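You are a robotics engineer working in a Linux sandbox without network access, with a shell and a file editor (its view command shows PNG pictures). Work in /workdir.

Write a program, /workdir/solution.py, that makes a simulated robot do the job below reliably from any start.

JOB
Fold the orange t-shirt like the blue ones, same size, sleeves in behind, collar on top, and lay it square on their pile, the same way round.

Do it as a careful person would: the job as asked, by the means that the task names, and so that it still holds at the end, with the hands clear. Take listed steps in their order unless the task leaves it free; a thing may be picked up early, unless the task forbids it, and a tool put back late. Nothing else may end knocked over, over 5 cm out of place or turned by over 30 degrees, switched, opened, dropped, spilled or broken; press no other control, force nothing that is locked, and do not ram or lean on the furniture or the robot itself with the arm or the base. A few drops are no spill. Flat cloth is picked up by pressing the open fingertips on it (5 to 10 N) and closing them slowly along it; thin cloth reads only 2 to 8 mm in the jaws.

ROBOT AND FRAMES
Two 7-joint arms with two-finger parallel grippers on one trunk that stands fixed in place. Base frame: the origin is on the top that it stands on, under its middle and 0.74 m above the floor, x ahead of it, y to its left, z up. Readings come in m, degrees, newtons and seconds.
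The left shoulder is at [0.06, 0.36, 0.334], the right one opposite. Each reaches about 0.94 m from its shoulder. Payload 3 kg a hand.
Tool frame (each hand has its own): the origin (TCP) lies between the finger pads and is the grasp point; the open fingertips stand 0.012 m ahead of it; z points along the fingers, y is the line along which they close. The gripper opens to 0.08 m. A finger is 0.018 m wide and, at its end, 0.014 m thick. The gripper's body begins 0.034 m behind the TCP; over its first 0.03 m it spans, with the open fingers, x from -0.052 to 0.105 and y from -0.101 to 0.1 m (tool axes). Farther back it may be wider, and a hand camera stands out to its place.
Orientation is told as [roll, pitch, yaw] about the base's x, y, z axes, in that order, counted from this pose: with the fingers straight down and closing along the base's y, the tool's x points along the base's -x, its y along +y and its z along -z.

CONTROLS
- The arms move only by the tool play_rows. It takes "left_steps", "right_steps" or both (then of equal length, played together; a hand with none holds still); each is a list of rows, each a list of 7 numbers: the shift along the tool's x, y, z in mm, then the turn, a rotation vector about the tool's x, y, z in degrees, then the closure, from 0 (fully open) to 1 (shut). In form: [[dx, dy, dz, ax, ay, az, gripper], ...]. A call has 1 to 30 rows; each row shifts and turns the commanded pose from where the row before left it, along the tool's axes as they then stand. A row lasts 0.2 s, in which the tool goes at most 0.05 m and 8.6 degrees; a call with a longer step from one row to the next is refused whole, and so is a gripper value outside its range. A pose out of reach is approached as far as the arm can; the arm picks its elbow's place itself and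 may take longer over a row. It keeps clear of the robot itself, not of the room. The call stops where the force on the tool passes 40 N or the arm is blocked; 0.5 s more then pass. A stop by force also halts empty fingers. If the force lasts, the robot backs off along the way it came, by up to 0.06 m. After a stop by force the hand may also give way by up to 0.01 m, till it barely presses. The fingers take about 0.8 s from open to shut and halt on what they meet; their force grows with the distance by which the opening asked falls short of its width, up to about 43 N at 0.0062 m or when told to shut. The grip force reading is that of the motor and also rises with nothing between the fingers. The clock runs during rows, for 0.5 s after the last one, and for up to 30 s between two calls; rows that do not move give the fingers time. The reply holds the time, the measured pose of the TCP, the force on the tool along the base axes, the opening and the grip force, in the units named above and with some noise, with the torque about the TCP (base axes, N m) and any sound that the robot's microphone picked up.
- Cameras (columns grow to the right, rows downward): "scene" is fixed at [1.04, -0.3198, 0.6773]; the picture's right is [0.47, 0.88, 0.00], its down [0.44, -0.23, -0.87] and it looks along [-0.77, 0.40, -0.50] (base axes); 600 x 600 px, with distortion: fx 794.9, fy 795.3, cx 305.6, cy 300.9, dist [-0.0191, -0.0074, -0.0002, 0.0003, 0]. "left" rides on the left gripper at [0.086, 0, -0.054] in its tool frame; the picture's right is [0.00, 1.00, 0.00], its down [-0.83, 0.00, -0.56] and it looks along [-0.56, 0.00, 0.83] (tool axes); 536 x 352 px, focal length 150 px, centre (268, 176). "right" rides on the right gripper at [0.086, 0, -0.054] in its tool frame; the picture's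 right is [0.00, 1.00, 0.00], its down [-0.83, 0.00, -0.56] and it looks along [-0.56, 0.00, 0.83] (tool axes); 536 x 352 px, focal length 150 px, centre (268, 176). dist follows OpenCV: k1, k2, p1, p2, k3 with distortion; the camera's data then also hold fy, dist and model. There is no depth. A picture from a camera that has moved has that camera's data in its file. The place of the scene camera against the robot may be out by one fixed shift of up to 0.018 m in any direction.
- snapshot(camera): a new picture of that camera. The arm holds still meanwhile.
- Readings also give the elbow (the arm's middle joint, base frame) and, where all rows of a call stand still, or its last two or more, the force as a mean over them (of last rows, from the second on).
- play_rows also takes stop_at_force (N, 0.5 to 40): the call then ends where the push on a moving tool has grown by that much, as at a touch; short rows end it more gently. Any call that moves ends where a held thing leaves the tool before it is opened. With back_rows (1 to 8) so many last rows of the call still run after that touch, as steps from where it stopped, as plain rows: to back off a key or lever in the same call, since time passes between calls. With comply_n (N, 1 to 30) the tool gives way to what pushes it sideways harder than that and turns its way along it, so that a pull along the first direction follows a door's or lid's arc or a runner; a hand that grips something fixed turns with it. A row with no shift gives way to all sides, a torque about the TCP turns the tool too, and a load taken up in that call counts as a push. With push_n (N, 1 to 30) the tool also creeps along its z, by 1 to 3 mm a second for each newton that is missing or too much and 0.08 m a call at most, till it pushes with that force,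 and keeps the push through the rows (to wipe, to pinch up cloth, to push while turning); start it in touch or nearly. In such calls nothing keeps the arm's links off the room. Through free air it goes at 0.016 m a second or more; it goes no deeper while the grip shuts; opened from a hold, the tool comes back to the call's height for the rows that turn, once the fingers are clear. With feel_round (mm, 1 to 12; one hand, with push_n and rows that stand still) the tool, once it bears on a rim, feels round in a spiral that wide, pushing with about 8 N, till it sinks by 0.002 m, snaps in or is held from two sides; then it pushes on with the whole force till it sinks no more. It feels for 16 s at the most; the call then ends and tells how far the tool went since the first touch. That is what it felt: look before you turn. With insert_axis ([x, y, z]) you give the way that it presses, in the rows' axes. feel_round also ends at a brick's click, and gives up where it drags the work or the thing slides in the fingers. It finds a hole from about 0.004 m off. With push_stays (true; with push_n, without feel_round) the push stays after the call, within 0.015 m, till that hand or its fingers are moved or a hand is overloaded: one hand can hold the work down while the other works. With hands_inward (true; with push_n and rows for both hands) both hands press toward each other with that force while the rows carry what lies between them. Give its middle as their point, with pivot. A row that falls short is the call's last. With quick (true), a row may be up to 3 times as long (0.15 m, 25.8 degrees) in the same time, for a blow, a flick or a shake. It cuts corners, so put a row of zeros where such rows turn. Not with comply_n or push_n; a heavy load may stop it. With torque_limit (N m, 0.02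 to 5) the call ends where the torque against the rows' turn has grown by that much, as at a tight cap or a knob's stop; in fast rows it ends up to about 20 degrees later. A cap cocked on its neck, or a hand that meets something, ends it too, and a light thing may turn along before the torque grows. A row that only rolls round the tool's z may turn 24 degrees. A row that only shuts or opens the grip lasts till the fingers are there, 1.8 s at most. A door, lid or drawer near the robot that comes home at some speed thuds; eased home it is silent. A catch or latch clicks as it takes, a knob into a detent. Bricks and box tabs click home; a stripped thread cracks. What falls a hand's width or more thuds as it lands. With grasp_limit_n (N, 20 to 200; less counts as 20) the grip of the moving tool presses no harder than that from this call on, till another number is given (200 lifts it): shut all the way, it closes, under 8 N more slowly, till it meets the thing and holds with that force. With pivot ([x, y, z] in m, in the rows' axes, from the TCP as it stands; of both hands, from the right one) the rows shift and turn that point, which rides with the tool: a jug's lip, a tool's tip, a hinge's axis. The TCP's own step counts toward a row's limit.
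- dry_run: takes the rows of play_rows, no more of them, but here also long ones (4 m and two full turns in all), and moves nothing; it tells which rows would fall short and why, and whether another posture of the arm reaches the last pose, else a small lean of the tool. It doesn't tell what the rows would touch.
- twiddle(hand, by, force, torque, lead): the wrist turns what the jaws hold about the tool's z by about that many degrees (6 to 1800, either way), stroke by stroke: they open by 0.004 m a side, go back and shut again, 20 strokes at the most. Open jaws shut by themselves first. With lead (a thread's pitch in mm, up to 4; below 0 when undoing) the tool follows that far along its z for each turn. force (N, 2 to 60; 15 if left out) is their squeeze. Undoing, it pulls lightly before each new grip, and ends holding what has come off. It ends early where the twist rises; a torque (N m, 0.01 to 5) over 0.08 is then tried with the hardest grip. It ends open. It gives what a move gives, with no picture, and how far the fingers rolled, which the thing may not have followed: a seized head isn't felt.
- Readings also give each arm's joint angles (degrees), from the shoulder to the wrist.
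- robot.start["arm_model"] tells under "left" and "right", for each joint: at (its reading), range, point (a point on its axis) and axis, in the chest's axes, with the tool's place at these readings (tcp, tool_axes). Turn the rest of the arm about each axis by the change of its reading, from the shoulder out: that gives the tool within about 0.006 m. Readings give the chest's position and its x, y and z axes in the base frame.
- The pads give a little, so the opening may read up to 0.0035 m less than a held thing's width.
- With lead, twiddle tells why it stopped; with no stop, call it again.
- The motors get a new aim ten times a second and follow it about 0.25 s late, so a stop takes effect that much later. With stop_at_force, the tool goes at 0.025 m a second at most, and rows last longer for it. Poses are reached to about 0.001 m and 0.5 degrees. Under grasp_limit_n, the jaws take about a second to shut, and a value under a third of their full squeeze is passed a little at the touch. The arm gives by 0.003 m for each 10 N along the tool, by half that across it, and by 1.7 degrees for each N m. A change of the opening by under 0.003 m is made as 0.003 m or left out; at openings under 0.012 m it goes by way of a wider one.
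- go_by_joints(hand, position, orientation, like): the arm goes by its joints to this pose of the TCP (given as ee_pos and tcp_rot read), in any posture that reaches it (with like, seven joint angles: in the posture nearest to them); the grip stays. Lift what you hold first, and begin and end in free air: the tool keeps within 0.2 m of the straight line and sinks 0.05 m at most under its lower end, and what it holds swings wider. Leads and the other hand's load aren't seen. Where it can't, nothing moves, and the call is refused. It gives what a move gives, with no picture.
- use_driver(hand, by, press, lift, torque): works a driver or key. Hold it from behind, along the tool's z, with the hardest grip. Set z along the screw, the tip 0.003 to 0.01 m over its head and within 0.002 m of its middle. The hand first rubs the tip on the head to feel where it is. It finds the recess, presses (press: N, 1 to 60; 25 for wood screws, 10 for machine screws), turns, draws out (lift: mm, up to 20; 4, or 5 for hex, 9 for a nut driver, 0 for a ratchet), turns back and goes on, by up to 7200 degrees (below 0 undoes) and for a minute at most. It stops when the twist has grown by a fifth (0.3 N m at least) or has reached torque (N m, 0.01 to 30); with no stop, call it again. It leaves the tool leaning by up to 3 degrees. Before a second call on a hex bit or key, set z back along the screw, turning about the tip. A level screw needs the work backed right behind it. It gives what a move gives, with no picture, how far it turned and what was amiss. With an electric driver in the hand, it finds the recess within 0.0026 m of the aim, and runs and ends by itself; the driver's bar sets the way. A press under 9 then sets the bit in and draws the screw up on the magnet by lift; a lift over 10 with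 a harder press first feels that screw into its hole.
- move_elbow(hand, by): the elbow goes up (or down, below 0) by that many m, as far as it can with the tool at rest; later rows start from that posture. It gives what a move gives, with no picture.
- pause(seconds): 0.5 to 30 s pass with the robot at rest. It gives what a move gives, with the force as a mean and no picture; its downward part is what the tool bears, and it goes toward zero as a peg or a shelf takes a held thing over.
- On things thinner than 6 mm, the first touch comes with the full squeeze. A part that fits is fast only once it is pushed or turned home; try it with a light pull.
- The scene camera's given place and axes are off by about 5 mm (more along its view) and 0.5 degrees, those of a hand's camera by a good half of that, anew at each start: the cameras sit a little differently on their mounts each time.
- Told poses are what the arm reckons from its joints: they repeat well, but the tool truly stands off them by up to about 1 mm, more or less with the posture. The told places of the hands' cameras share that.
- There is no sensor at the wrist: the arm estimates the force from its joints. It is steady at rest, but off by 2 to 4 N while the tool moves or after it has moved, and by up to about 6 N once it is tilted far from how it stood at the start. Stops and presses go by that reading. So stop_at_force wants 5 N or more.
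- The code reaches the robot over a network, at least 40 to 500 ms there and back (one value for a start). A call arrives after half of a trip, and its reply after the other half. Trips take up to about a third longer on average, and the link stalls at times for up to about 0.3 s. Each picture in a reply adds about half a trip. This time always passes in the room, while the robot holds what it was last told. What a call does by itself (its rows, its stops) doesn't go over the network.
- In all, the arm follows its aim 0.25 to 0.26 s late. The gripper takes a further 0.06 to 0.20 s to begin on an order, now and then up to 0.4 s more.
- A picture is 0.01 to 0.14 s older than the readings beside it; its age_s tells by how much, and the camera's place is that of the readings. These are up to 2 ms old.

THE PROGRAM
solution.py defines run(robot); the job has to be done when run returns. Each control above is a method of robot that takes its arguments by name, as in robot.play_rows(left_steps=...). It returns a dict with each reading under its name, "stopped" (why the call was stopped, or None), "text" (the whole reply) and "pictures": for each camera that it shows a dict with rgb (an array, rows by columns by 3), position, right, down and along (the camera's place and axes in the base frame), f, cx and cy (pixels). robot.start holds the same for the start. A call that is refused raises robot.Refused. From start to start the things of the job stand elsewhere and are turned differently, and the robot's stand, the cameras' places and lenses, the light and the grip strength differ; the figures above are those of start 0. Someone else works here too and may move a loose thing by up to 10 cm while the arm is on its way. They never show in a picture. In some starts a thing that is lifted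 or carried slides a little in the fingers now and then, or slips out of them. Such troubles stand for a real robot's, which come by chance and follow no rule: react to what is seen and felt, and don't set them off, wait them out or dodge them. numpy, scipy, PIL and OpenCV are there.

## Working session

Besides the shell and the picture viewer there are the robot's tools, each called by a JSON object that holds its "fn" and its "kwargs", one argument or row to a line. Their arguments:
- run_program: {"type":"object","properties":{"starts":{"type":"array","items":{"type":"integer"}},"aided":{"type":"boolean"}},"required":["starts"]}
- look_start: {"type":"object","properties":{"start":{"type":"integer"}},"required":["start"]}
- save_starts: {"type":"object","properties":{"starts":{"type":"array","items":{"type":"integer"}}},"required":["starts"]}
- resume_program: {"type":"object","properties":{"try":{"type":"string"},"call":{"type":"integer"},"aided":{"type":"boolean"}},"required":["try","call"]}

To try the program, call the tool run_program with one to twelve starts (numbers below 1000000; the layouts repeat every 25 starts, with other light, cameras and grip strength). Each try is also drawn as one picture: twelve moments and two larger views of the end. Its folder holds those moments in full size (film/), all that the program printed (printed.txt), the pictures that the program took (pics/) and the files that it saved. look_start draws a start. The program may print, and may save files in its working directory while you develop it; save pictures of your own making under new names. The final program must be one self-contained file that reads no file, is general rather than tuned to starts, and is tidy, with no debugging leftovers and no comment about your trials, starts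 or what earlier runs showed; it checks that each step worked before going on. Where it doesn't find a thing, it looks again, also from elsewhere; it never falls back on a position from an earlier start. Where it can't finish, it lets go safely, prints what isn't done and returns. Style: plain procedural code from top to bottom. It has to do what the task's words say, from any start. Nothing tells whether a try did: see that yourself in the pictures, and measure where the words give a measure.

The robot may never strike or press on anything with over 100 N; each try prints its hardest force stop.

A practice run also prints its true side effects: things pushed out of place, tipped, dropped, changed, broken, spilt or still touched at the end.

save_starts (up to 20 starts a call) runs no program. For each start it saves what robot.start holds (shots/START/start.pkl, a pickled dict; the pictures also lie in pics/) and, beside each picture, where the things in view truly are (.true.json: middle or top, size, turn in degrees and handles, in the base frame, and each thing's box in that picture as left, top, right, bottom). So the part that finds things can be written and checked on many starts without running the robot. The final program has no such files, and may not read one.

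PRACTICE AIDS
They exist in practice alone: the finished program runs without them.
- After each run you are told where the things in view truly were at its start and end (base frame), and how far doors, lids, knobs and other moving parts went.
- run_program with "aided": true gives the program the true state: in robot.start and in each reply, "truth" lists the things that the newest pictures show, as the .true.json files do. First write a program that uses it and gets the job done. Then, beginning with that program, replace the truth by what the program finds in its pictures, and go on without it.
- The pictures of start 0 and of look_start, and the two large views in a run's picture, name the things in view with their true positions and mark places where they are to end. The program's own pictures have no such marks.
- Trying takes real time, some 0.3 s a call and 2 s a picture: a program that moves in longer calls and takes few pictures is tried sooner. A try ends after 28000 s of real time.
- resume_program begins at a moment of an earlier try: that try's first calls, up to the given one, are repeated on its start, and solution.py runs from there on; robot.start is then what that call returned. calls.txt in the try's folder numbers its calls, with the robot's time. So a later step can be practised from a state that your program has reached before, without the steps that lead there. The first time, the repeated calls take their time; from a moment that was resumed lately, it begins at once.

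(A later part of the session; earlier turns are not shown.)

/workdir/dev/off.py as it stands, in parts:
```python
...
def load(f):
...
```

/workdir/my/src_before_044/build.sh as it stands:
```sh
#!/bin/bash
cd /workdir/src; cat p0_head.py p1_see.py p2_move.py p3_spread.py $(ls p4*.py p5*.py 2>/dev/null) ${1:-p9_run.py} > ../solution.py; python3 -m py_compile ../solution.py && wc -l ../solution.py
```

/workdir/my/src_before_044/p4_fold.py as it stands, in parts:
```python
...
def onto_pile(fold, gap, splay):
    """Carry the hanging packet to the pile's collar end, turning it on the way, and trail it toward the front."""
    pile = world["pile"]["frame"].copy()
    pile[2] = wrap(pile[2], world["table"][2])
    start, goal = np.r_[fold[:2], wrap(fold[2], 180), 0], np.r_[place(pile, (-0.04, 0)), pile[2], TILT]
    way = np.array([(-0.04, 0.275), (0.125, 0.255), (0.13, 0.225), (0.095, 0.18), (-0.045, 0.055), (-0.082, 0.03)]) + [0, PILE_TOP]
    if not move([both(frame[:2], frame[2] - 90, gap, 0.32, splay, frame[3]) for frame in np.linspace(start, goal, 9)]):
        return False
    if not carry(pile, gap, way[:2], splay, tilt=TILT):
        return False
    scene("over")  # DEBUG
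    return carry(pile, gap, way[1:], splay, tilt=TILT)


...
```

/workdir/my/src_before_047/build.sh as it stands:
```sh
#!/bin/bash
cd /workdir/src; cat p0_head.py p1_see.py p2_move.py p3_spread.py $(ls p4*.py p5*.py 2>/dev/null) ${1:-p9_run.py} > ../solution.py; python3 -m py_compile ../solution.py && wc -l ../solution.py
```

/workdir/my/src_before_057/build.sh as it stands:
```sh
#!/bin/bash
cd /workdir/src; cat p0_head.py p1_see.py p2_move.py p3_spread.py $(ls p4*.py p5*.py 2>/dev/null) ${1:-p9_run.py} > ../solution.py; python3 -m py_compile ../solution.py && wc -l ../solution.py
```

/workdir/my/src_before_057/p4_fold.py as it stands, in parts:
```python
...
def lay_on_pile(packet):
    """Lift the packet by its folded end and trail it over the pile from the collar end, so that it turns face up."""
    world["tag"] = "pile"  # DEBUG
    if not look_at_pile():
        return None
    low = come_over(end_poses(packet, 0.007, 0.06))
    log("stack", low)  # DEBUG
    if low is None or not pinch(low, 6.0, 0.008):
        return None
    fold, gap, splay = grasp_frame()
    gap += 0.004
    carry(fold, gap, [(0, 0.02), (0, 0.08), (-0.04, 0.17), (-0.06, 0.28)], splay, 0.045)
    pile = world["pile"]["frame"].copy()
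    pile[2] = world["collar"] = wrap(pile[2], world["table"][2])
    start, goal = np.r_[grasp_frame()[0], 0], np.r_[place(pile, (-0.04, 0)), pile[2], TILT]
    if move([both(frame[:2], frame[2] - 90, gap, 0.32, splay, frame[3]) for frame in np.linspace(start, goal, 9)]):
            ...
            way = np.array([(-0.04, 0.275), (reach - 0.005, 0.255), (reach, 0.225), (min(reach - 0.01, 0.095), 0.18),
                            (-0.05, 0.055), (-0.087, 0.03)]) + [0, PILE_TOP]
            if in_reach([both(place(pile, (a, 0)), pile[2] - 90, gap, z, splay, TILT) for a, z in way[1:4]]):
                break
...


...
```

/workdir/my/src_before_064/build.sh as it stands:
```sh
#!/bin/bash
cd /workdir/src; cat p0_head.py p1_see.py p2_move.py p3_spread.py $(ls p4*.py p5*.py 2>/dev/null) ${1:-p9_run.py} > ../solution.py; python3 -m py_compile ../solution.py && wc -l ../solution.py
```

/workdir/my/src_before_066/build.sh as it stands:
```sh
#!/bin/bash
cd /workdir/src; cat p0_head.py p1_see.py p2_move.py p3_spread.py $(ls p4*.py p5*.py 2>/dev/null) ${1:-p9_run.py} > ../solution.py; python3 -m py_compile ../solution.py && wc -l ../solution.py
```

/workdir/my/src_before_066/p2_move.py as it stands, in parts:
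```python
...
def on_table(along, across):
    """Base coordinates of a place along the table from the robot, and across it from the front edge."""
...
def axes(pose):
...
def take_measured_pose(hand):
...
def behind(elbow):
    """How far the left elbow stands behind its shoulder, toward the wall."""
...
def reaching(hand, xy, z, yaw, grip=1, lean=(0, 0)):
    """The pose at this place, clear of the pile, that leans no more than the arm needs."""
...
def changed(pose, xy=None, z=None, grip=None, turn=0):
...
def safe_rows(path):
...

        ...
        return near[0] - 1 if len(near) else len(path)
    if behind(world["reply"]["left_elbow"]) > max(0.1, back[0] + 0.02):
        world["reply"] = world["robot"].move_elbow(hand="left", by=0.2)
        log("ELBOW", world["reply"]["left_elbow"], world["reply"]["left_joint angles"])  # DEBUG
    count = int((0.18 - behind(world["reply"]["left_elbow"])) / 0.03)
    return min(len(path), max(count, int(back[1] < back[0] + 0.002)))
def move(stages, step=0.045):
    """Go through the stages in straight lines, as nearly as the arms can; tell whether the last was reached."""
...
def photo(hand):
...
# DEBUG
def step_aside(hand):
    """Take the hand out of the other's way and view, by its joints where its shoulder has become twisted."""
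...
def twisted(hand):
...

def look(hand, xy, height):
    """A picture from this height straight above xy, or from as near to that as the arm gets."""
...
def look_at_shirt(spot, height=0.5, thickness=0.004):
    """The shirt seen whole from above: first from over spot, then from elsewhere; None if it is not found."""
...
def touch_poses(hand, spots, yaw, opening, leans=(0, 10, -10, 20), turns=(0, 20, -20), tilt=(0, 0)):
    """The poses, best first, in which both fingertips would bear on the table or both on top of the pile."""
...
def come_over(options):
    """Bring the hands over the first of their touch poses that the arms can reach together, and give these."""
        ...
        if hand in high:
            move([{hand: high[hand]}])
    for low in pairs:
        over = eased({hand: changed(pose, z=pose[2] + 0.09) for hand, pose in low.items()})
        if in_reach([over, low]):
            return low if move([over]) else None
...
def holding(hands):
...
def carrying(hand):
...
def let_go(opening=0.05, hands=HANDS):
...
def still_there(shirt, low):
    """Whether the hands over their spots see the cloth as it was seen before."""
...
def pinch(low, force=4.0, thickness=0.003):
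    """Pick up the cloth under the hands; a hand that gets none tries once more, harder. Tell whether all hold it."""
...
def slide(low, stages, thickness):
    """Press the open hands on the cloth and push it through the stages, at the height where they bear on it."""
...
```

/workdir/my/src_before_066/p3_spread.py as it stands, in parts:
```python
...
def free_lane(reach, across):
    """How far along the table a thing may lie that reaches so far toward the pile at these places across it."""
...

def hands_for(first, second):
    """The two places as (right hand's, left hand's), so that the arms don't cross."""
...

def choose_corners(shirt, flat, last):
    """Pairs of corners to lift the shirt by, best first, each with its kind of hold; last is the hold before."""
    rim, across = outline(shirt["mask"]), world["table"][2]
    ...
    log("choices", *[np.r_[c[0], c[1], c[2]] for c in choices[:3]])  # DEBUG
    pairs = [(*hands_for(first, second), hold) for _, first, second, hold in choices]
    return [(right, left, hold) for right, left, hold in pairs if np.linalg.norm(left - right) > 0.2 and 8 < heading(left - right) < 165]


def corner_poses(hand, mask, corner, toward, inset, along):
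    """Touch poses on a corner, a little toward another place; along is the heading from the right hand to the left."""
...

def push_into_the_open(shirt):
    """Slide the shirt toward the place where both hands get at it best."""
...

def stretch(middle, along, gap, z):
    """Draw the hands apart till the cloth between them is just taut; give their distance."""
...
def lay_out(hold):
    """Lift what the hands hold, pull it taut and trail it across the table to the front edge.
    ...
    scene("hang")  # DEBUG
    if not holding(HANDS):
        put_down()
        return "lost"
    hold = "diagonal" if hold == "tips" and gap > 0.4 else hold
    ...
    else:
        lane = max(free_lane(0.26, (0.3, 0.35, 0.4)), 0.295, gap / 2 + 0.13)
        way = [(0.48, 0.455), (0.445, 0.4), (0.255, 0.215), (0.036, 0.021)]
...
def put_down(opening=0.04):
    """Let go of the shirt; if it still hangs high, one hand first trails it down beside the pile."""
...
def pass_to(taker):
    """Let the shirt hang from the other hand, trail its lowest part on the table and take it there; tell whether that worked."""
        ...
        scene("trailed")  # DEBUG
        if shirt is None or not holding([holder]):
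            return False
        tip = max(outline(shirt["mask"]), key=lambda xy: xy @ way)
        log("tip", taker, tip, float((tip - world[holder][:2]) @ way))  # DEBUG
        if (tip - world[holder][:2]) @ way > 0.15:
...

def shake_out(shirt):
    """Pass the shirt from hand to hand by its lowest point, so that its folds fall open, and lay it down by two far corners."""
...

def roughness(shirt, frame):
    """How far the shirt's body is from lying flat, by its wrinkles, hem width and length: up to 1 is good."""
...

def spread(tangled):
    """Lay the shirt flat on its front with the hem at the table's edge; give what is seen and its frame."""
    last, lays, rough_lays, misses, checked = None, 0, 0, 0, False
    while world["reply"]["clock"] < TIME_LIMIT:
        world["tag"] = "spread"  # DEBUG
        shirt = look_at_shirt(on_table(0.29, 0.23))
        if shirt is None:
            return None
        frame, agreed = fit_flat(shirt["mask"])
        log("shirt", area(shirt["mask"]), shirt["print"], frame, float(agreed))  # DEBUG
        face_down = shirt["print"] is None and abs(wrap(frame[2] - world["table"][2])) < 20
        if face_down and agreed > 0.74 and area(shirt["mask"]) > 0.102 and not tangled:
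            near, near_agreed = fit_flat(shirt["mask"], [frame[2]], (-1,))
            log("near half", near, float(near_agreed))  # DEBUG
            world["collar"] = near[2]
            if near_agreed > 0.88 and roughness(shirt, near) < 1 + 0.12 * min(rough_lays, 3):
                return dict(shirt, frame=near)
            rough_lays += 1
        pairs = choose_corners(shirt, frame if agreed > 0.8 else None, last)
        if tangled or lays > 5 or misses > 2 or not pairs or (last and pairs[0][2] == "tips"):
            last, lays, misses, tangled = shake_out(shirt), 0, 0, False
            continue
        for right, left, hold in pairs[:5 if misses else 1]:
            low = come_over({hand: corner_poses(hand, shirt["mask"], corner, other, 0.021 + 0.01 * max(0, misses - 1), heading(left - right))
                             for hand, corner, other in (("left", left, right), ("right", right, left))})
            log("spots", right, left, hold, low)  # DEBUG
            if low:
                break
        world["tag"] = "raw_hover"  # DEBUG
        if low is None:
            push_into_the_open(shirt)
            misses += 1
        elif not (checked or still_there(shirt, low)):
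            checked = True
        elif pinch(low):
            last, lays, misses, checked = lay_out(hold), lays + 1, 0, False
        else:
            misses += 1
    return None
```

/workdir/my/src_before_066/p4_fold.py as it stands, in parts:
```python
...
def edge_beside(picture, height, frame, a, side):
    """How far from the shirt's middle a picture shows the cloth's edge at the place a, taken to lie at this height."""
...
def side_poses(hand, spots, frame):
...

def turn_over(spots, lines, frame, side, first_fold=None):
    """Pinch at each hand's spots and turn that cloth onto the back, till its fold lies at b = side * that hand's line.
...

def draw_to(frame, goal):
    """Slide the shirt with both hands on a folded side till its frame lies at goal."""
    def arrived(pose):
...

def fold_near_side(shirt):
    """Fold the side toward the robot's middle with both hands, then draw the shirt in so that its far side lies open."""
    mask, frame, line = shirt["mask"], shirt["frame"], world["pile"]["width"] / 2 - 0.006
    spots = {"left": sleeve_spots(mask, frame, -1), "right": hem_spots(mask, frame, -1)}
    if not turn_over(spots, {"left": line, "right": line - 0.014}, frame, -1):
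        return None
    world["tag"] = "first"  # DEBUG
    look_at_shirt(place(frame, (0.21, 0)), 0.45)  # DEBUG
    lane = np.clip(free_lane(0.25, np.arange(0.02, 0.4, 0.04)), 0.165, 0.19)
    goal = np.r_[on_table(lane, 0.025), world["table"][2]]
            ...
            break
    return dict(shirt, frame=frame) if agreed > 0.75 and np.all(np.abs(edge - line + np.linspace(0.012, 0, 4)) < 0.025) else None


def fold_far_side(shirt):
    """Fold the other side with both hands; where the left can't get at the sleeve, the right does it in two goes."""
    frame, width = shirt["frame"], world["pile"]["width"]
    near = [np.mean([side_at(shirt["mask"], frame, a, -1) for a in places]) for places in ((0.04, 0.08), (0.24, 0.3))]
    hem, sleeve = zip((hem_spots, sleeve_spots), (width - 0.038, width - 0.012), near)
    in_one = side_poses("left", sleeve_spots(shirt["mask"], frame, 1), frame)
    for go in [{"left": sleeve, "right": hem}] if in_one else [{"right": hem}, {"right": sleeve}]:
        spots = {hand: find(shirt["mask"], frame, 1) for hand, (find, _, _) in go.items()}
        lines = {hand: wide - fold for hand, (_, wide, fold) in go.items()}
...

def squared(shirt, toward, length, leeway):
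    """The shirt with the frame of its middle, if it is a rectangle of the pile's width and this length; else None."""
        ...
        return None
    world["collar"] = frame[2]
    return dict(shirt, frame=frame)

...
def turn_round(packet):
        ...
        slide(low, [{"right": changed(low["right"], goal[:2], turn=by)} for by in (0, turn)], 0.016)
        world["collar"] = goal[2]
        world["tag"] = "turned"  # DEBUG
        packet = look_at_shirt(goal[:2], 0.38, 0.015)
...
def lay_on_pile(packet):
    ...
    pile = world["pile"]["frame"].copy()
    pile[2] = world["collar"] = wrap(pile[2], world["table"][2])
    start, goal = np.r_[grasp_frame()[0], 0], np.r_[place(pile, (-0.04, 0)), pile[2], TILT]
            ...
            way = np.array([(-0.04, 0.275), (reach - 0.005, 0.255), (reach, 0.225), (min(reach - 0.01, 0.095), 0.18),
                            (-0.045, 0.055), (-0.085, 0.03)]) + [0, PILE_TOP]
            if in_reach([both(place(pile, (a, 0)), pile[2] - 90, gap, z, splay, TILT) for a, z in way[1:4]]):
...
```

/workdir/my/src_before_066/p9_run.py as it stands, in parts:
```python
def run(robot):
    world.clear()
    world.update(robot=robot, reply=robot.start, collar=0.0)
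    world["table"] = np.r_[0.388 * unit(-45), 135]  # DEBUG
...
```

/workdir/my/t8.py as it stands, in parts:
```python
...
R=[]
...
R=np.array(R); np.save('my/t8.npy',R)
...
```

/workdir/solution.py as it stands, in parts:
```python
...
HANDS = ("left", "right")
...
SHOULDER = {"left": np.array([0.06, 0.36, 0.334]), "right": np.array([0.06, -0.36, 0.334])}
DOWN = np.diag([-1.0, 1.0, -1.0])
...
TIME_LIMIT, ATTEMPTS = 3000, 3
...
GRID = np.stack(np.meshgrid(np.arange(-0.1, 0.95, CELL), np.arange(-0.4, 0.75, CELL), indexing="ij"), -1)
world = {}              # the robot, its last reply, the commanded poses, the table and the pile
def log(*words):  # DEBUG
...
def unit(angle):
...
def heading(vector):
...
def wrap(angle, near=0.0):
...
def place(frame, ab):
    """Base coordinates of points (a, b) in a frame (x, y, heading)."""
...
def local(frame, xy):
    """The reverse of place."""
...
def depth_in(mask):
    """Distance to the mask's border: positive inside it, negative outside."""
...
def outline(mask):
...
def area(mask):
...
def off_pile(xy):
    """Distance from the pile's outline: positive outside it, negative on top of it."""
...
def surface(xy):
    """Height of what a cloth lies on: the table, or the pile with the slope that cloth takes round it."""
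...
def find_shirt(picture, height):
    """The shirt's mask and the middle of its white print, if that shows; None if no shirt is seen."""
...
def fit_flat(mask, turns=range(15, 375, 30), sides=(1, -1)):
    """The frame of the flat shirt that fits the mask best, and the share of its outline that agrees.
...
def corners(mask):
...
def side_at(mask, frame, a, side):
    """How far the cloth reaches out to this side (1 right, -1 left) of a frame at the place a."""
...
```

```bash
cd /workdir; ls runs/065_start75/v0[12]* | xargs -n1 basename | tr '\n' ' '; sed -n 168,207p runs/065_start75/log.txt | sed 's/\[-\?[0-9.]*, -\?[0-9.]*, -\?[0-9.]*\], 0\.0/0.0/g' | cut -c1-200; WIN=0.0,0.5,-0.43,0.1 RES=0.0014 COLS=5 python3 dev/seq.py 065 75 'v01[4-9]|v02[0-9]'
```

```text
v010_right_spread.pkl v011_left_raw_hover.pkl v012_right_raw_hover.pkl v013_scene_hang.pkl v014_scene_start.pkl v015_right_spread.pkl v016_left_raw_fold.pkl v017_right_raw_fold.pkl v018_left_raw_fold.pkl v019_right_raw_fold.pkl v020_right_first.pkl v021_right_near.pkl v022_left_raw_fold.pkl v023_right_raw_fold.pkl v024_left_raw_fold.pkl v025_right_raw_fold.pkl v026_left_raw_fold.pkl v027_right_raw_fold.pkl v028_right_strip.pkl v029_left_up.pkl STEP fold_far_side 211.4
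sleeve 1 0.172 [0.292, 0.152]
sleeve 1 0.172 [0.292, 0.152]
move t 217.2 ('r', [0.6901, -0.4033, 0.3304], [90.0, 0.0, 0.0], 0.08) elb 0.17/0.14 j [-24, 22, 17, -96] [-20, 15, 18, -91] ap 0.680 []
move t 221.1 ('r', [0.4655, -0.0138, 0.1709], [138.0, 0.0, 0.0], 0.04) elb 0.17/0.14 j [-24, 22, 17, -96] [1, 14, 39, -87] ap 0.458 []
move t 223.9 ('l', [0.3987, 0.2589, 0.2198], [-88.0, 1.0, -14.0], 0.0525) elb 0.30/0.34 j [-10, -25, 34, -69] [1, 14, 39, -87] ap 0.235 []
move t 225.5 ('l', [0.2577, 0.1645, 0.1699], [-87.0, 1.0, -20.0], 0.0405) elb 0.37/0.35 j [8, -30, 50, -47] [1, 14, 39, -87] ap 0.194 []
dry every row is in reach
move t 227.1 ('l', [0.258, 0.1644, 0.1063], [-87.0, 1.0, -20.0], 0.0405) ('r', [0.4654, -0.0134, 0.1036], [138.0, 0.0, 0.0], 0.04) elb 0.26/0.24 j [-7, -15, 63, -38] [6, 24, 33, -80] ap 0.194 []
side 1 {'l': 0.084, 'r': 0.056} {'l': [0.258, 0.163, 0.016, -87.448, 0.89, -19.98, 0.5], 'r': [0.466, -0.014, 0.014, 137.552, 0.0, 0.0, 0.5]}
move t 229.3 ('l', [0.2584, 0.1642, 0.0293], [-87.0, 1.0, -20.0], 0.0405) ('r', [0.4657, -0.0143, 0.0264], [138.0, 0.0, 0.0], 0.04) elb 0.10/0.10 j [-13, 21, 52, 8] [12, 34, 24, -74] ap 0.194 []
move t 230.7 ('l', [0.2585, 0.1644, 0.0194], [-87.0, 1.0, -20.0], 0.0405) ('r', [0.4659, -0.0141, 0.0178], [138.0, 0.0, 0.0], 0.04) elb 0.09/0.08 j [-11, 24, 48, 11] [13, 36, 24, -73] ap 0.194 []
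move t 231.8 ('l', [0.2588, 0.1643, 0.0184], [-87.0, 1.0, -20.0], 0.0405) ('r', [0.4659, -0.0143, 0.0163], [138.0, 0.0, 0.0], 0.04) elb 0.09/0.07 j [-11, 24, 48, 11] [13, 36, 23, -73] ap 0.194 []
move t 234.0 ('l', [0.2585, 0.1637, 0.0183], [-87.0, 1.0, -20.0], 0.004) ('r', [0.4663, -0.0137, 0.0168], [138.0, 0.0, 0.0], 0.003) elb 0.09/0.07 j [-10, 24, 48, 12] [13, 36, 23, -73] ap 0.194 []
move t 237.5 ('l', [0.2133, 0.1148, 0.0452], [-42.0, 6.0, -10.0], 0.004) ('r', [0.3705, -0.119, 0.0452], [138.0, 0.0, 0.0], 0.0027) elb 0.12/0.13 j [-5, 14, 52, 40] [5, 18, 25, -74] ap 0.238 []
photo 22 left raw_fold
more left 0.107 [0.3, 0.071] -0.032
photo 23 right raw_fold
more right -0.02 [0.027, 0.005] 0.013
move t 240.7 ('l', [0.1405, 0.0364, 0.045], [-42.0, 0.0, 0.0], 0.004) elb 0.08/0.13 j [26, 16, 36, 75] [5, 18, 25, -74] ap 0.242 []
photo 24 left raw_fold
more left 0.024 [0.3, -0.036] -0.092
photo 25 right raw_fold
more right -0.009 [0.027, 0.005] 0.003
move t 243.2 ('l', [0.124, 0.0191, 0.0457], [-42.0, 0.0, 0.0], 0.004) elb 0.07/0.13 j [28, 17, 38, 78] [5, 18, 25, -74] ap 0.239 []
photo 26 left raw_fold
more left 0.0 [0.3, -0.06] -0.114
photo 27 right raw_fold
more right -0.009 [0.027, 0.005] -0.0
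move t 246.2 ('l', [0.1244, 0.019, 0.0257], [-42.0, 0.0, 0.0], 0.004) ('r', [0.3704, -0.1195, 0.0248], [138.0, 0.0, 0.0], 0.0027) elb 0.03/0.10 j [33, 22, 32, 86] [10, 22, 19, -69] ap 0.239 []
move t 248.1 ('l', [0.1242, 0.0189, 0.0255], [-42.0, 0.0, 0.0], 0.04) ('r', [0.3703, -0.119, 0.0244], [138.0, 0.0, 0.0], 0.0398) elb 0.03/0.10 j [33, 22, 32, 86] [10, 22, 18, -69] ap 0.239 []
move t 250.2 ('l', [0.1245, 0.0186, 0.1196], [-42.0, 0.0, 0.0], 0.04) ('r', [0.3702, -0.1193, 0.1202], [138.0, 0.0, 0.0], 0.0398) elb 0.17/0.24 j [-34, 18, 104, 65] [-9, 0, 47, -100] ap 0.239 []
move t 251.7 ('l', [0.2234, 0.0946, 0.1548], [-50.0, 0.0, 0.0], 0.047) elb 0.30/0.34 j [-67, 40, 112, 46] [-9, 0, 47, -100] ap 0.257 []
move t 254.3 ('l', [0.4216, 0.2448, 0.2258], [-66.0, 0.0, 0.0], 0.061) elb 0.48/0.34 j [-91, 57, 109, -6] [-9, 0, 47, -100] ap 0.374 []
move t 257.1 ('l', [0.7172, 0.4701, 0.3309], [-90.0, 0.0, 0.0], 0.0783) elb 0.32/0.14 j [-65, 60, 88, -69] [-9, 0, 47, -100] ap 0.536 []
UNWIND left 260.5 [-12.9, 21.2, 4.0, 90.1, -1.6, 68.8, -98.9] None
move t 263.1 ('r', [0.1868, 0.0437, 0.3706], [135.0, -14.0, 14.0], 0.0798) elb 0.15/0.14 j [-13, 21, 4, -98] [10, -37, 59, -78] ap 0.275 []
photo 28 right strip
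edges [[0.091, 0.117, 0.145, 0.171, 0.11], [0.061, 0.045, 0.02, -0.015, -0.034]]
box [0.227, -0.065, 155.956] 0.395 0.154 out 0.026 in -0.02 [0.426, 0.175]
```

View /workdir/my/a.png

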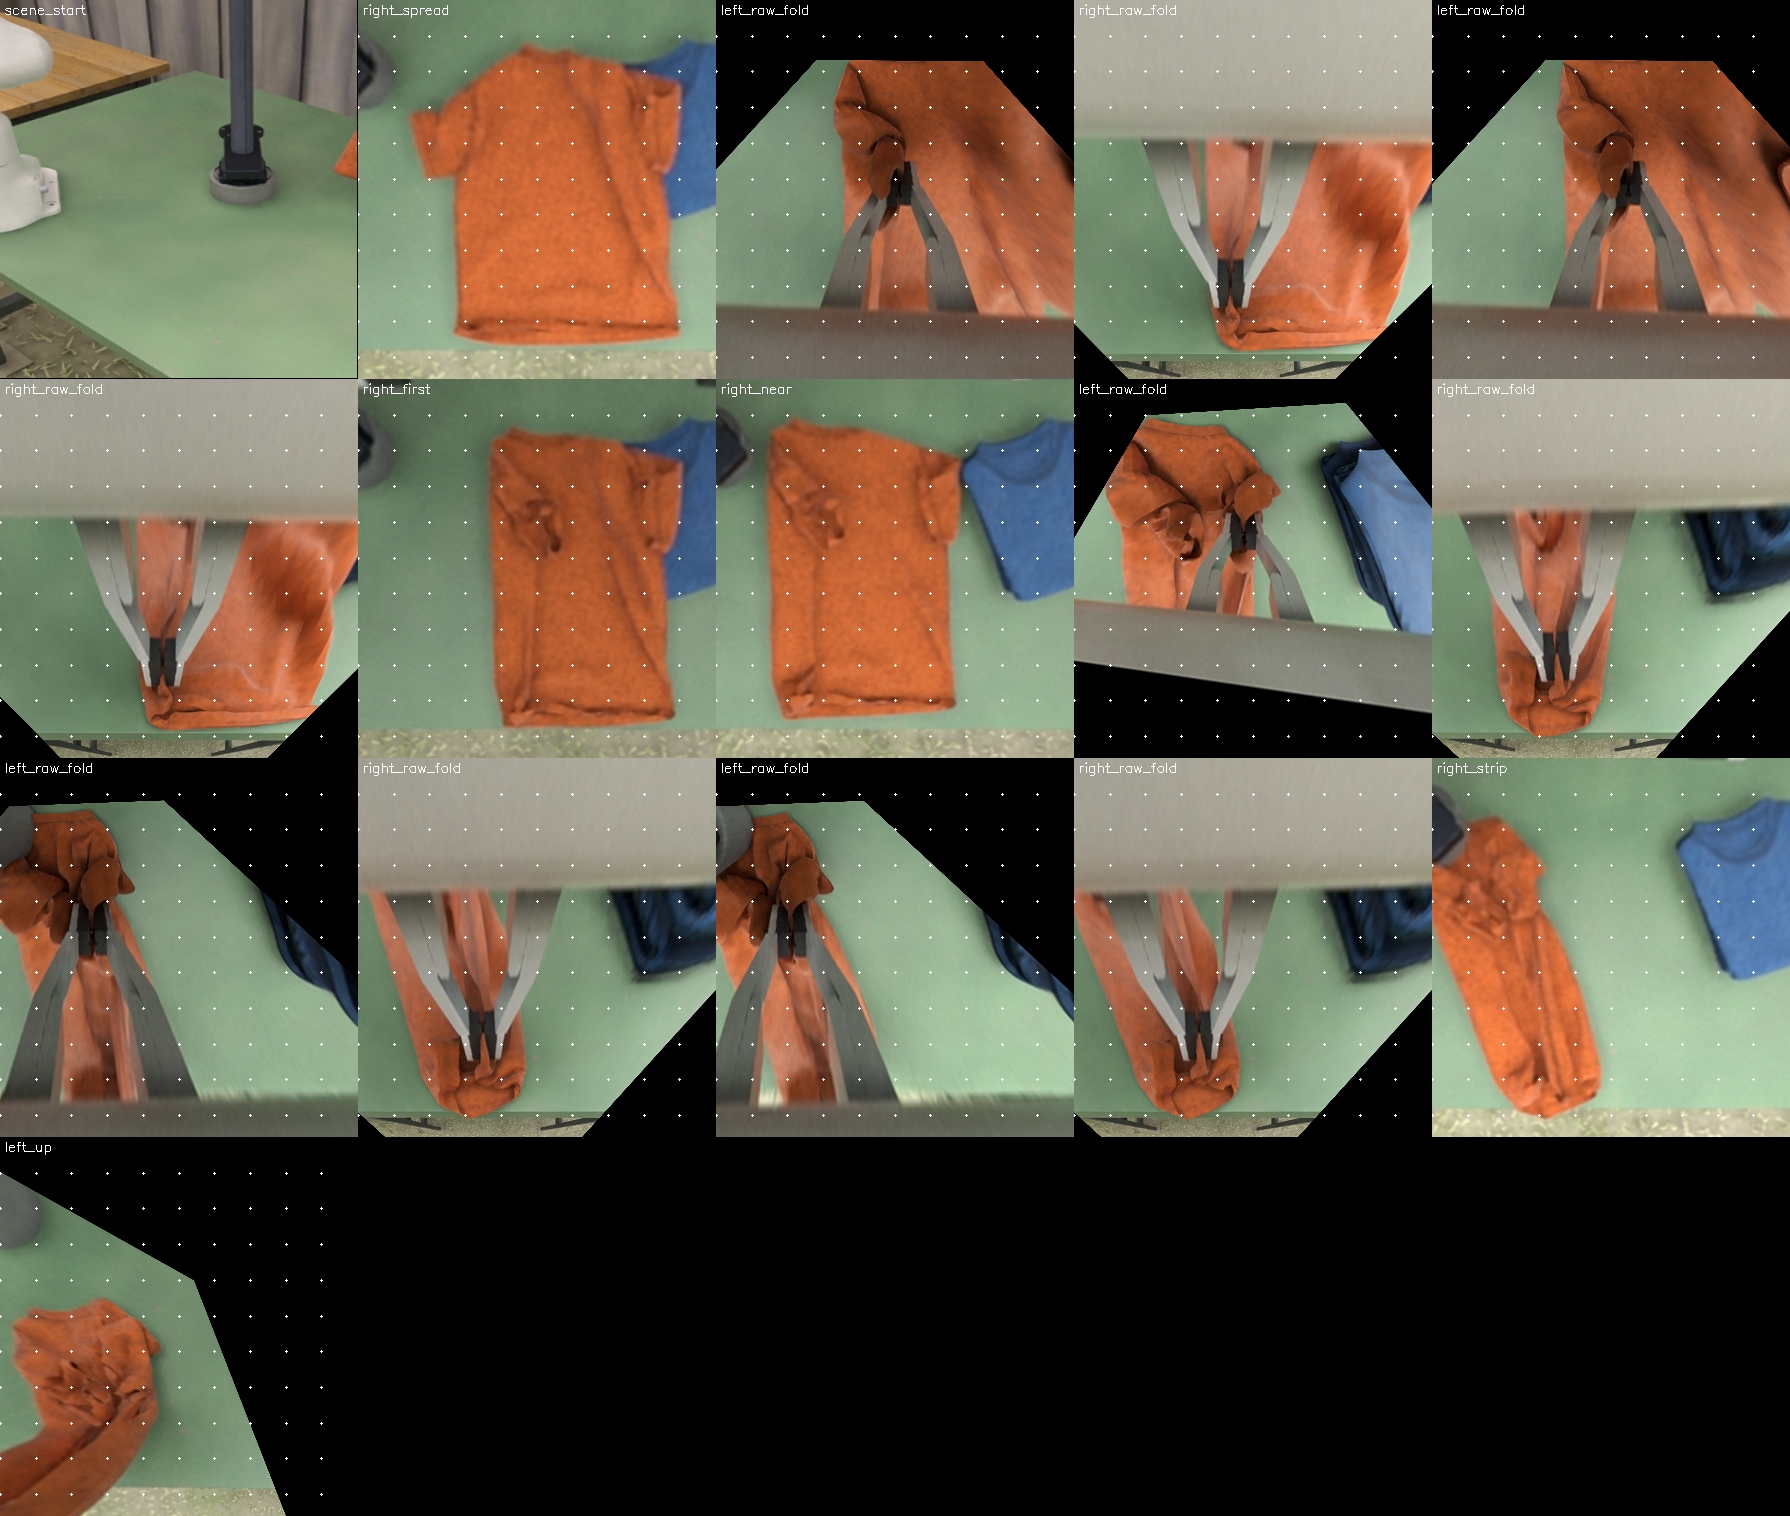

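```bash
cd /workdir; src/build.sh; cat dev/off.py; python3 - <<'EOF'
import glob,json,numpy as np
o=[]
for s in range(25):
    f=glob.glob(f'/workdir/shots/{s}/pics/000_scene.true.json')
    if not f: continue
    T=json.load(open(f[0]))['things']; m=T[0]['centre']; p=T[1]
    c=np.array(p['centre'][:2]); y=np.radians(p['yaw']); R=np.array([[np.cos(y),-np.sin(y)],[np.sin(y),np.cos(y)]])
    C=c+np.array([[a,b] for a in(-.0945,.0945) for b in(-.1145,.1145)])@R.T
    U=np.c_[(C[:,0]+C[:,1])/2**.5,(C[:,1]-C[:,0])/2**.5+0.388]; U=U[np.argsort(U[:,0])][:2]
    print(s,'heap x%.2f y%.2f u%.2f ac%.2f'%(m[0],m[1],(m[0]+m[1])/2**.5,(m[1]-m[0])/2**.5+0.388),'pile corners',np.round(U,2).tolist())
EOF
cat > dev/e23.py <<'EOF'
import sys; sys.path.insert(0,'/workdir/dev')
from off import *
import solution as S
S.log=lambda *a:None
for d in sorted(glob.glob('/workdir/runs/06[35]_start*')):
    L=open(d+'/log.txt').read().split('\n')
    def first(p): 
        return next((i for i,l in enumerate(L) if l.startswith(p)),None)
    i=first('STEP fold_near'); 
    if i is None: continue
    nh=[l for l in L[:i] if l.startswith('near half')][-1]; f1=np.array(eval(re.search(r'\[.*?\]',nh).group(0)))
    j=first('STEP fold_far'); 
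    if j is None: continue
    ne=[l for l in L[:j] if l.startswith('near edge')][-1]; f2=np.array(eval(re.findall(r'\[.*?\]',ne)[1]))
    out=d[14:]
    for tag,fr in (('first',f1),('strip',f2)):
        fs=sorted(glob.glob(d+f'/v*_{tag}.pkl'))
        if not fs: continue
        k=0
        if tag=='strip' and len(fs)>1 and int(fs[1].split('/v')[-1][:3])-int(fs[0].split('/v')[-1][:3])<6: k=1
        D=pickle.load(open(fs[k],'rb')); S.world.update(table=D['table'],pile=D['pile'])
        m=S.find_shirt(D['pic'],S.surface(S.GRID)+0.008)['mask']
        e=lambda s,r:np.array([S.side_at(m,fr,a,s) for a in np.arange(*r,0.01)])
        H,V=(0.03,0.16),(0.2,0.37)
        if tag=='first': out+=' near hem %.3f sl %.3f'%(np.nanmax(e(-1,H)),np.nanmax(e(-1,V)))
        else: out+=' | width hem %.3f sl %.3f'%(np.nanmax(e(1,H))+np.nanmedian(e(-1,H)),np.nanmax(e(1,V))+np.nanmedian(e(-1,V)))
    mo=[l.split()[1][0]+l.split()[2] for l in L[i:first('STEP move_out')] if l.startswith('more') and float(l.split()[2])>0.007]
    print(out,mo)
EOF
python3 dev/e23.py
```

```text
1271 ../solution.py
import sys,glob,pickle,re,numpy as np,cv2
sys.path.insert(0,'/workdir')
import solution as S
from solution import *
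S.log=lambda *a:None
def files(run,rx,start='*'):
    fs=glob.glob(f'/workdir/runs/{run}_start{start}/v*.pkl')
    return sorted([f for f in fs if re.search(rx,f.split('/')[-1])],key=lambda f:(f.split('/')[-2][:3],int(f.split('/')[-2].split('start')[1]),f))
def load(f):
    D=pickle.load(open(f,'rb')); S.world.update(table=D['table'])
    if D.get('pile') is not None: S.world['pile']=D['pile']
    return D['pic']
def name(f): return f.split('/')[-2].replace('_start','/')+' '+f.split('/')[-1][1:4]
np.set_printoptions(precision=3,suppress=True,linewidth=200)
0 heap x0.25 y-0.04 u0.14 ac0.18 pile corners [[0.32, 0.38], [0.4, 0.17]]
1 heap x0.25 y0.05 u0.21 ac0.24 pile corners [[0.36, 0.26], [0.38, 0.03]]
2 heap x0.29 y0.07 u0.25 ac0.23 pile corners [[0.47, 0.29], [0.58, 0.09]]
3 heap x0.28 y0.07 u0.25 ac0.24 pile corners [[0.47, 0.34], [0.56, 0.13]]
4 heap x0.37 y0.04 u0.29 ac0.16 pile corners [[0.45, 0.16], [0.56, 0.36]]
5 heap x0.33 y0.09 u0.30 ac0.22 pile corners [[0.49, 0.16], [0.59, 0.36]]
6 heap x0.30 y0.09 u0.28 ac0.24 pile corners [[0.45, 0.14], [0.48, 0.37]]
7 heap x0.43 y0.14 u0.40 ac0.19 pile corners [[0.64, 0.09], [0.67, 0.32]]
8 heap x0.27 y-0.02 u0.18 ac0.19 pile corners [[0.32, 0.22], [0.36, 0.45]]
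9 heap x0.29 y0.05 u0.24 ac0.22 pile corners [[0.47, 0.3], [0.57, 0.09]]
10 heap x0.38 y0.11 u0.35 ac0.20 pile corners [[0.54, 0.38], [0.58, 0.16]]
11 heap x0.27 y-0.04 u0.16 ac0.17 pile corners [[0.39, 0.31], [0.39, 0.08]]
12 heap x0.22 y0.06 u0.20 ac0.28 pile corners [[0.44, 0.24], [0.54, 0.45]]
13 heap x0.42 y0.09 u0.36 ac0.15 pile corners [[0.58, 0.09], [0.6, 0.32]]
14 heap x0.38 y0.05 u0.30 ac0.16 pile corners [[0.53, 0.07], [0.53, 0.3]]
15 heap x0.33 y0.12 u0.32 ac0.24 pile corners [[0.53, 0.36], [0.63, 0.16]]
16 heap x0.36 y0.16 u0.37 ac0.25 pile corners [[0.47, 0.22], [0.6, 0.03]]
17 heap x0.31 y0.09 u0.28 ac0.23 pile corners [[0.53, 0.24], [0.64, 0.44]]
18 heap x0.20 y0.00 u0.14 ac0.24 pile corners [[0.36, 0.07], [0.37, 0.3]]
19 heap x0.32 y0.08 u0.28 ac0.22 pile corners [[0.48, 0.31], [0.5, 0.09]]
20 heap x0.30 y-0.03 u0.20 ac0.15 pile corners [[0.48, 0.35], [0.51, 0.13]]
21 heap x0.25 y0.05 u0.21 ac0.25 pile corners [[0.34, 0.3], [0.41, 0.08]]
22 heap x0.28 y-0.01 u0.19 ac0.19 pile corners [[0.32, 0.28], [0.4, 0.06]]
23 heap x0.28 y0.09 u0.26 ac0.25 pile corners [[0.53, 0.38], [0.54, 0.15]]
24 heap x0.34 y0.10 u0.31 ac0.22 pile corners [[0.48, 0.28], [0.52, 0.05]]
063_start50 near hem 0.094 sl 0.095 | width hem 0.167 sl 0.193 ['l0.02']
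063_start51 near hem 0.091 sl 0.103 | width hem 0.162 sl 0.179 ['r0.015', 'l0.02']
063_start57 near hem 0.084 sl 0.086 | width hem 0.167 sl 0.178 ['r0.018']
063_start58 near hem 0.097 sl 0.095 | width hem 0.172 sl 0.188 []
063_start61 near hem 0.082 sl 0.091 | width hem 0.157 sl 0.177 []
063_start67 near hem 0.088 sl 0.084 | width hem 0.156 sl 0.172 []
063_start68 near hem 0.091 sl 0.092 | width hem 0.183 sl 0.191 ['l0.013', 'r0.008']
063_start71 near hem 0.087 sl 0.091 | width hem 0.161 sl 0.183 []
063_start72 near hem 0.088 sl 0.086 | width hem 0.183 sl 0.201 ['l0.031', 'r0.008']
063_start74 near hem 0.084 sl 0.089 | width hem 0.162 sl 0.183 []
065_start75 near hem 0.090 sl 0.097 | width hem 0.170 sl 0.182 ['l0.019', 'r0.009', 'l0.107', 'l0.024']
065_start77 near hem 0.088 sl 0.093 | width hem 0.157 sl 0.171 ['l0.019', 'r0.012']
065_start78 near hem 0.092 sl 0.091 | width hem 0.156 sl 0.171 []
065_start79 near hem 0.088 sl 0.093 | width hem 0.157 sl 0.173 ['r0.018']
065_start80 near hem 0.091 sl 0.096 | width hem 0.160 sl 0.170 ['r0.018']
065_start81 near hem 0.090 sl 0.097 | width hem 0.161 sl 0.172 ['l0.008', 'r0.012']
065_start82 near hem 0.098 sl 0.100 | width hem 0.167 sl 0.181 []
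065_start83 near hem 0.088 sl 0.092 | width hem 0.166 sl 0.182 ['l0.013', 'r0.026', 'l0.013', 'r0.025']
065_start84 near hem 0.088 sl 0.091 | width hem 0.153 sl 0.168 ['l0.008', 'r0.011']
065_start85 near hem 0.086 sl 0.086 | width hem 0.159 sl 0.173 ['l0.014', 'l0.008', 'l0.028', 'r0.033']
065_start86 near hem 0.094 sl 0.096 | width hem 0.166 sl 0.173 ['r0.02', 'l0.009']
```

```bash
cd /workdir; cat dev/ed.py; cat > dev/e24.py <<'EOF'
import sys; sys.path.insert(0,'/workdir/dev')
from ed import *
import os; os.chdir('/workdir/src')
P2,P3,P4,P9='p2_move.py','p3_spread.py','p4_fold.py','p9_run.py'
def S(f,a,b):
    t=open(f).read(); assert t.count(a)==1,(f,a,t.count(a)); open(f,'w').write(t.replace(a,b))
def B(f,a,b,new):
    t=open(f).read(); i=t.index(a); j=t.index(b,i); open(f,'w').write(t[:i]+new+t[j:]); return t[i:j]

S(P2,'''    if behind(world["reply"]["left_elbow"]) > max(0.1, back[0] + 0.02):
        world["reply"] = world["robot"].move_elbow(hand="left", by=0.2)
        log("ELBOW", world["reply"]["left_elbow"], world["reply"]["left_joint angles"])  # DEBUG
''','''    for limit in (max(0.1, back[0] + 0.02), 0.147, 0.147):
        if behind(world["reply"]["left_elbow"]) > limit:
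            world["reply"] = world["robot"].move_elbow(hand="left", by=0.2)
            log("ELBOW", world["reply"]["left_elbow"], world["reply"]["left_joint angles"])  # DEBUG
''')
B(P2,'def step_aside(hand):','def look(hand','''def twisted(hand, limit=55):
    return abs(world["reply"][hand + "_joint angles"][2]) > limit


def untwist(hand, pose):
    """Go to the pose by the joints, in the posture with the upper arm not turned about itself."""
    mirror = -1 if hand == "left" else 1
    shoulder = mirror * heading(pose[:2] - SHOULDER[hand][:2])
    turn = Rotation.from_matrix(axes(pose) @ DOWN).as_euler("xyz", degrees=True)
    try:
        world["reply"] = world["robot"].go_by_joints(hand=hand, position=pose[:3].tolist(), orientation=turn.tolist(),
                                                     like=[shoulder, 25, 0, 90, 0, 65, shoulder - mirror * pose[3]])
    except world["robot"].Refused:
        log("REFUSED")  # DEBUG
        return
    take_measured_pose(hand)
    log("UNWIND", hand, world["reply"]["clock"], world["reply"][hand + "_joint angles"], world["reply"]["stopped"])  # DEBUG


def step_aside(hand):
    """Take an empty hand out of the other's way and view."""
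    if carrying(hand):
        return
    along, across, turn = (0.84, 0.22, 225) if hand == "left" else (0.2, -0.38, 45)
    pose = np.r_[on_table(along, across), 0.33, world["table"][2] - turn, 0, 0, 0]
    if np.linalg.norm((pose - world[hand])[:3]) > 0.01:
        move([{hand: pose}])
    if twisted(hand):
        untwist(hand, pose)


''')
S(P2,'''            move([{hand: high[hand]}])
    for low in pairs:''','''            move([{hand: high[hand]}])
    if "left" in high and twisted("left", 90):
        untwist("left", high["left"])
    for low in pairs:''')

# ---- spreading
S(P3,'''"""Pairs of corners to lift the shirt by, best first, each with its kind of hold; last is the hold before."""''',
 '''"""The best corners for the right and the left hand to lift the shirt by, and the kind of hold; last is the one before."""''')
S(P3,'''    pairs = [(*hands_for(first, second), hold) for _, first, second, hold in choices]
    return [(right, left, hold) for right, left, hold in pairs if np.linalg.norm(left - right) > 0.2 and 8 < heading(left - right) < 165]
''','''    for _, first, second, hold in choices:
        right, left = (first, second) if (second - first) @ unit(95) > 0 else (second, first)
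        if np.linalg.norm(left - right) > 0.2 and 8 < heading(left - right) < 165:
            return right, left, hold
    return None, None, None
''')
B(P3,'def hands_for(','def choose_corners','')
draw=B(P4,'def draw_to(','def fold_near_side','')
draw=draw.replace("Slide the shirt with both hands on a folded side till its frame lies at goal.","Slide the flat shirt with both hands till its frame lies at goal.")
B(P3,'def push_into_the_open','def stretch',draw+'''def innermost(mask):
    return GRID[np.unravel_index(np.argmax(depth_in(mask)), mask.shape)]


def push_into_the_open(shirt):
    """Slide the heap with one hand toward the place where both get at it best."""
    spot = innermost(shirt["mask"] & (off_pile(GRID) > 0.02))
    shift = on_table(free_lane(0.17, (0.1, 0.2, 0.3)), 0.16) - GRID[shirt["mask"]].mean(0)
    shift *= min(1, 0.12 / np.linalg.norm(shift))
    log("PUSH", spot, shift)  # DEBUG
    low = come_over({"right": touch_poses("right", [spot], 90, 0.06, (0, 10, -10))})
    if low:
        slide(low, [{"right": changed(low["right"], spot + shift)}], 0.016)


def cramped(low, width):
    """Whether the hands have to lean far and to take corners that lie width apart well inside them."""
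    leaning = max(np.linalg.norm(pose[4:6]) for pose in low.values()) > 15
    return leaning and np.linalg.norm((low["left"] - low["right"])[:2]) < width - 0.048


''')
S(P3,'''    if not holding(HANDS):
        put_down()
        return "lost"''','''    if not holding(HANDS) or twisted("left", 100):
        put_down()
        return "lost"''')
S(P3,'free_lane(0.26, (0.3, 0.35, 0.4))','free_lane(0.26, np.arange(0.1, 0.41, 0.05))')
S(P3,'''        if shirt is None or not holding([holder]):
            return False
        tip = max(outline(shirt["mask"]), key=lambda xy: xy @ way)
''','''        if not holding([holder]):
            return False
        tip = max(outline(shirt["mask"]), key=lambda xy: xy @ way) if shirt else world[holder][:2]
''')
B(P3,'def shake_out(','def roughness','''def shake_out(shirt, by_middle):
    """Pass the shirt from hand to hand by its lowest point, so that its folds fall open, and lay it down by two far corners."""
    mask = shirt["mask"]
    for hand, takers in (("right", HANDS * 2), ("left", ("right",) + HANDS)):
        poses = touch_poses(hand, [innermost(mask)], 90 if hand == "right" else -90, 0.045) if by_middle else [
            pose for tip in corners(mask) for pose in corner_poses(hand, mask, tip, innermost(mask), 0.025, 90)[:3]]
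        low = come_over({hand: poses})
        log("shake", low)  # DEBUG
        if low and pinch(low, 5.0, 0.012):
            if all(pass_to(taker) for taker in takers):
                return lay_out("tips")
            put_down()
            break
    return "lost"


''')
t=open(P3).read(); i=t.index('def spread(')
open(P3,'w').write(t[:i]+'''def spread(tangled):
    """Lay the shirt flat on its front with the hem at the table's edge; give what is seen, with its frame."""
    last, lays, rough_lays, shakes, misses, checked = None, 0, 0, 0, 0, False
    while world["reply"]["clock"] < TIME_LIMIT:
        world["tag"] = "spread"  # DEBUG
        shirt = look_at_shirt(on_table(0.29, 0.23))
        if shirt is None:
            return None
        frame, agreed = fit_flat(shirt["mask"])
        log("shirt", area(shirt["mask"]), shirt["print"], frame, float(agreed))  # DEBUG
        upright = agreed > 0.74 and area(shirt["mask"]) > 0.102 and abs(wrap(frame[2] - world["table"][2])) < 20
        if upright and shirt["print"] is None and not tangled:
            near, near_agreed = fit_flat(shirt["mask"], [frame[2]], (-1,))
            log("near half", near, float(near_agreed))  # DEBUG
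            if near_agreed > 0.88 and roughness(shirt, near) < 1 + 0.12 * min(rough_lays, 3):
                return dict(shirt, frame=near)
            rough_lays += 1

        right, left, hold = choose_corners(shirt, frame if agreed > 0.8 else None, last)
        if tangled or lays > 5 or misses > 2 or hold is None or (last and hold == "tips"):
            last, lays, shakes, misses, tangled = shake_out(shirt, shakes % 2 == 0), 0, shakes + 1, 0, False
            continue
        inset = 0.021 + 0.01 * max(0, misses - 1)
        low = come_over({hand: corner_poses(hand, shirt["mask"], corner, other, inset, heading(left - right))
                         for hand, corner, other in (("left", left, right), ("right", right, left))})
        log("spots", right, left, hold, low)  # DEBUG
        world["tag"] = "raw_hover"  # DEBUG
        if low is None and area(shirt["mask"]) > 0.09 and abs(wrap(frame[2] - world["table"][2])) < 20:
            draw_to(frame, np.r_[place(frame, (0.01, -0.07)), frame[2]])
            misses += 1
        elif low is None or (not last and not misses and cramped(low, np.linalg.norm(left - right))):
            push_into_the_open(shirt)
            misses += 1
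        elif not (checked or still_there(shirt, low)):
            checked = True
        elif pinch(low):
            last, lays, misses, checked = lay_out(hold), lays + 1, 0, False
        else:
            misses += 1
    return None


''')

# ---- folding
B(P4,'def turn_over(','def fold_near_side','''def turn_over(spots, lines, frame, side, first_fold):
    """Pinch at each hand's spots and turn that cloth onto the back, till its fold lies at b = side * that hand's line.

    If the other side is folded already, the place of that first fold tells how far the shirt slides meanwhile.
    """
    yaws = {"left": frame[2] - 180, "right": frame[2]}
    low = come_over({hand: side_poses(hand, spots[hand], frame) for hand in spots})
    log("side", side, lines, low)  # DEBUG
    if low is None or not pinch(low):
        return
    inward = -side * unit(frame[2] - 90)
    radius = {hand: max(0.02, side * local(frame, pose[:2])[1] - lines[hand] - 0.02) for hand, pose in low.items()}
    move([{hand: reaching(hand, pose[:2] + radius[hand] * (1 - np.cos(np.pi * share)) * inward,
                          pose[2] + share * (0.045 - pose[2]) + 0.7 * radius[hand] * np.sin(np.pi * share),
                          pose[3] + share * (yaws[hand] - pose[3]))
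           for hand, pose in low.items()} for share in np.linspace(0.1, 1, 10)])
    spare = dict.fromkeys(low, 0.045)
    for _ in range(3):
        world["tag"] = "raw_fold"  # DEBUG
        further = {}
        for hand in low:
            picture, (a, b) = photo(hand), local(frame, world[hand][:2])
            slid = first_fold[hand] and first_fold[hand] - edge_beside(picture, 0.004, frame, a, -side)
            more = min(1.6 * (edge_beside(picture, 0.021, frame, a, side) - lines[hand] - slid), 0.06 + side * b, spare[hand])
            log("more", hand, float(more), local(frame, world[hand][:2]), float(slid))  # DEBUG
            if more > 0.007 and slid > -0.025 and holding([hand]):
                further[hand] = reaching(hand, world[hand][:2] + more * inward, 0.045, yaws[hand])
                spare[hand] -= more
        if not further:
            break
        move([further], step=0.02)
    move([{hand: reaching(hand, world[hand][:2], 0.024, yaws[hand]) for hand in low}])
    log("held", holding(low))  # DEBUG
    let_go(0.04)


def fold_side(shirt, side, width, narrower):
    """Fold one side in to this width, counted from the middle or from the first fold, and look till it stays there.

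    The sleeve and the hem are drawn in by narrower more. The left hand takes the sleeve if it can get at it.
    """
    frame = shirt["frame"]
    for _ in range(4):
        mask, spots, lines, first_fold = shirt["mask"], {}, {}, {}
        for find, low, high, less in ((sleeve_spots, 0.2, 0.36, narrower[0]), (hem_spots, 0.03, 0.15, narrower[1])):
            fold = np.mean([side_at(mask, frame, low + a, -1) for a in (0.02, 0.07)]) if side > 0 else 0
            reach = np.nan_to_num([side_at(mask, frame, a, side) for a in np.arange(low, high, 0.01)]).max()
            log("reach", side, float(reach), float(fold))  # DEBUG
            if fold + reach > width + 0.017:
                found = find(mask, frame, side)
                hand = "left" if find is sleeve_spots and side_poses("left", found, frame) else "right"
                spots[hand], lines[hand], first_fold[hand] = found, width - less - fold, fold
        if not spots:
            return dict(shirt, frame=frame)
        turn_over(spots, lines, frame, side, first_fold)
        world["tag"] = "strip" if side > 0 else "first"  # DEBUG
        shirt = look_at_shirt(place(frame, (0.21, 0)), 0.45, 0.008)
        if shirt is None:
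            break
    return None


''')
B(P4,'def fold_near_side','    lane = np.clip(free_lane(0.25','''def fold_near_side(shirt):
    """Fold the side toward the robot's middle, then draw the shirt in so that its far side lies open."""
    frame, half = shirt["frame"], world["pile"]["width"] / 2
    if fold_side(shirt, -1, half, (0.006, 0.02)) is None:
        return None
''')
S(P4,'np.abs(edge - line + np.linspace(0.012, 0, 4))','np.abs(edge - half + np.linspace(0.018, 0.006, 4))')
B(P4,'def fold_far_side','def squared','''def fold_far_side(shirt):
    """Fold the other side, which leaves a strip as wide as the pile."""
    strip = fold_side(shirt, 1, world["pile"]["width"], (0.006, 0.032))
    if strip: log("edges", np.array([[side_at(strip["mask"], strip["frame"], a, s) for a in (0.04, 0.12, 0.2, 0.28, 0.36)] for s in (-1, 1)]))  # DEBUG
    return strip and squared(strip, shirt["frame"][2], 0.41, 0.05)


''')
S(P4,'''    world["collar"] = frame[2]\n''','')
S(P4,'''        world["collar"] = goal[2]\n''','')
S(P4,'pile[2] = world["collar"] = wrap','pile[2] = wrap')
S(P4,'(-0.085, 0.03)','(-0.087, 0.03)')
S(P9,', collar=0.0','')
EOF
python3 dev/e24.py && src/build.sh && grep -n "collar\"" src/p*.py; python3 -m pyflakes solution.py 2>&1 | head
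```

```text
def sub(p,old,new):
    p='/workdir/src/'+p; s=open(p).read(); assert s.count(old)==1,(p,old,s.count(old)); open(p,'w').write(s.replace(old,new))
def between(p,a,b,new):
    p='/workdir/src/'+p; s=open(p).read(); i=s.index(a); j=s.index(b,i) if b else len(s); open(p,'w').write(s[:i]+new+s[j:])
1303 ../solution.py
python3.13: No module named pyflakes
```

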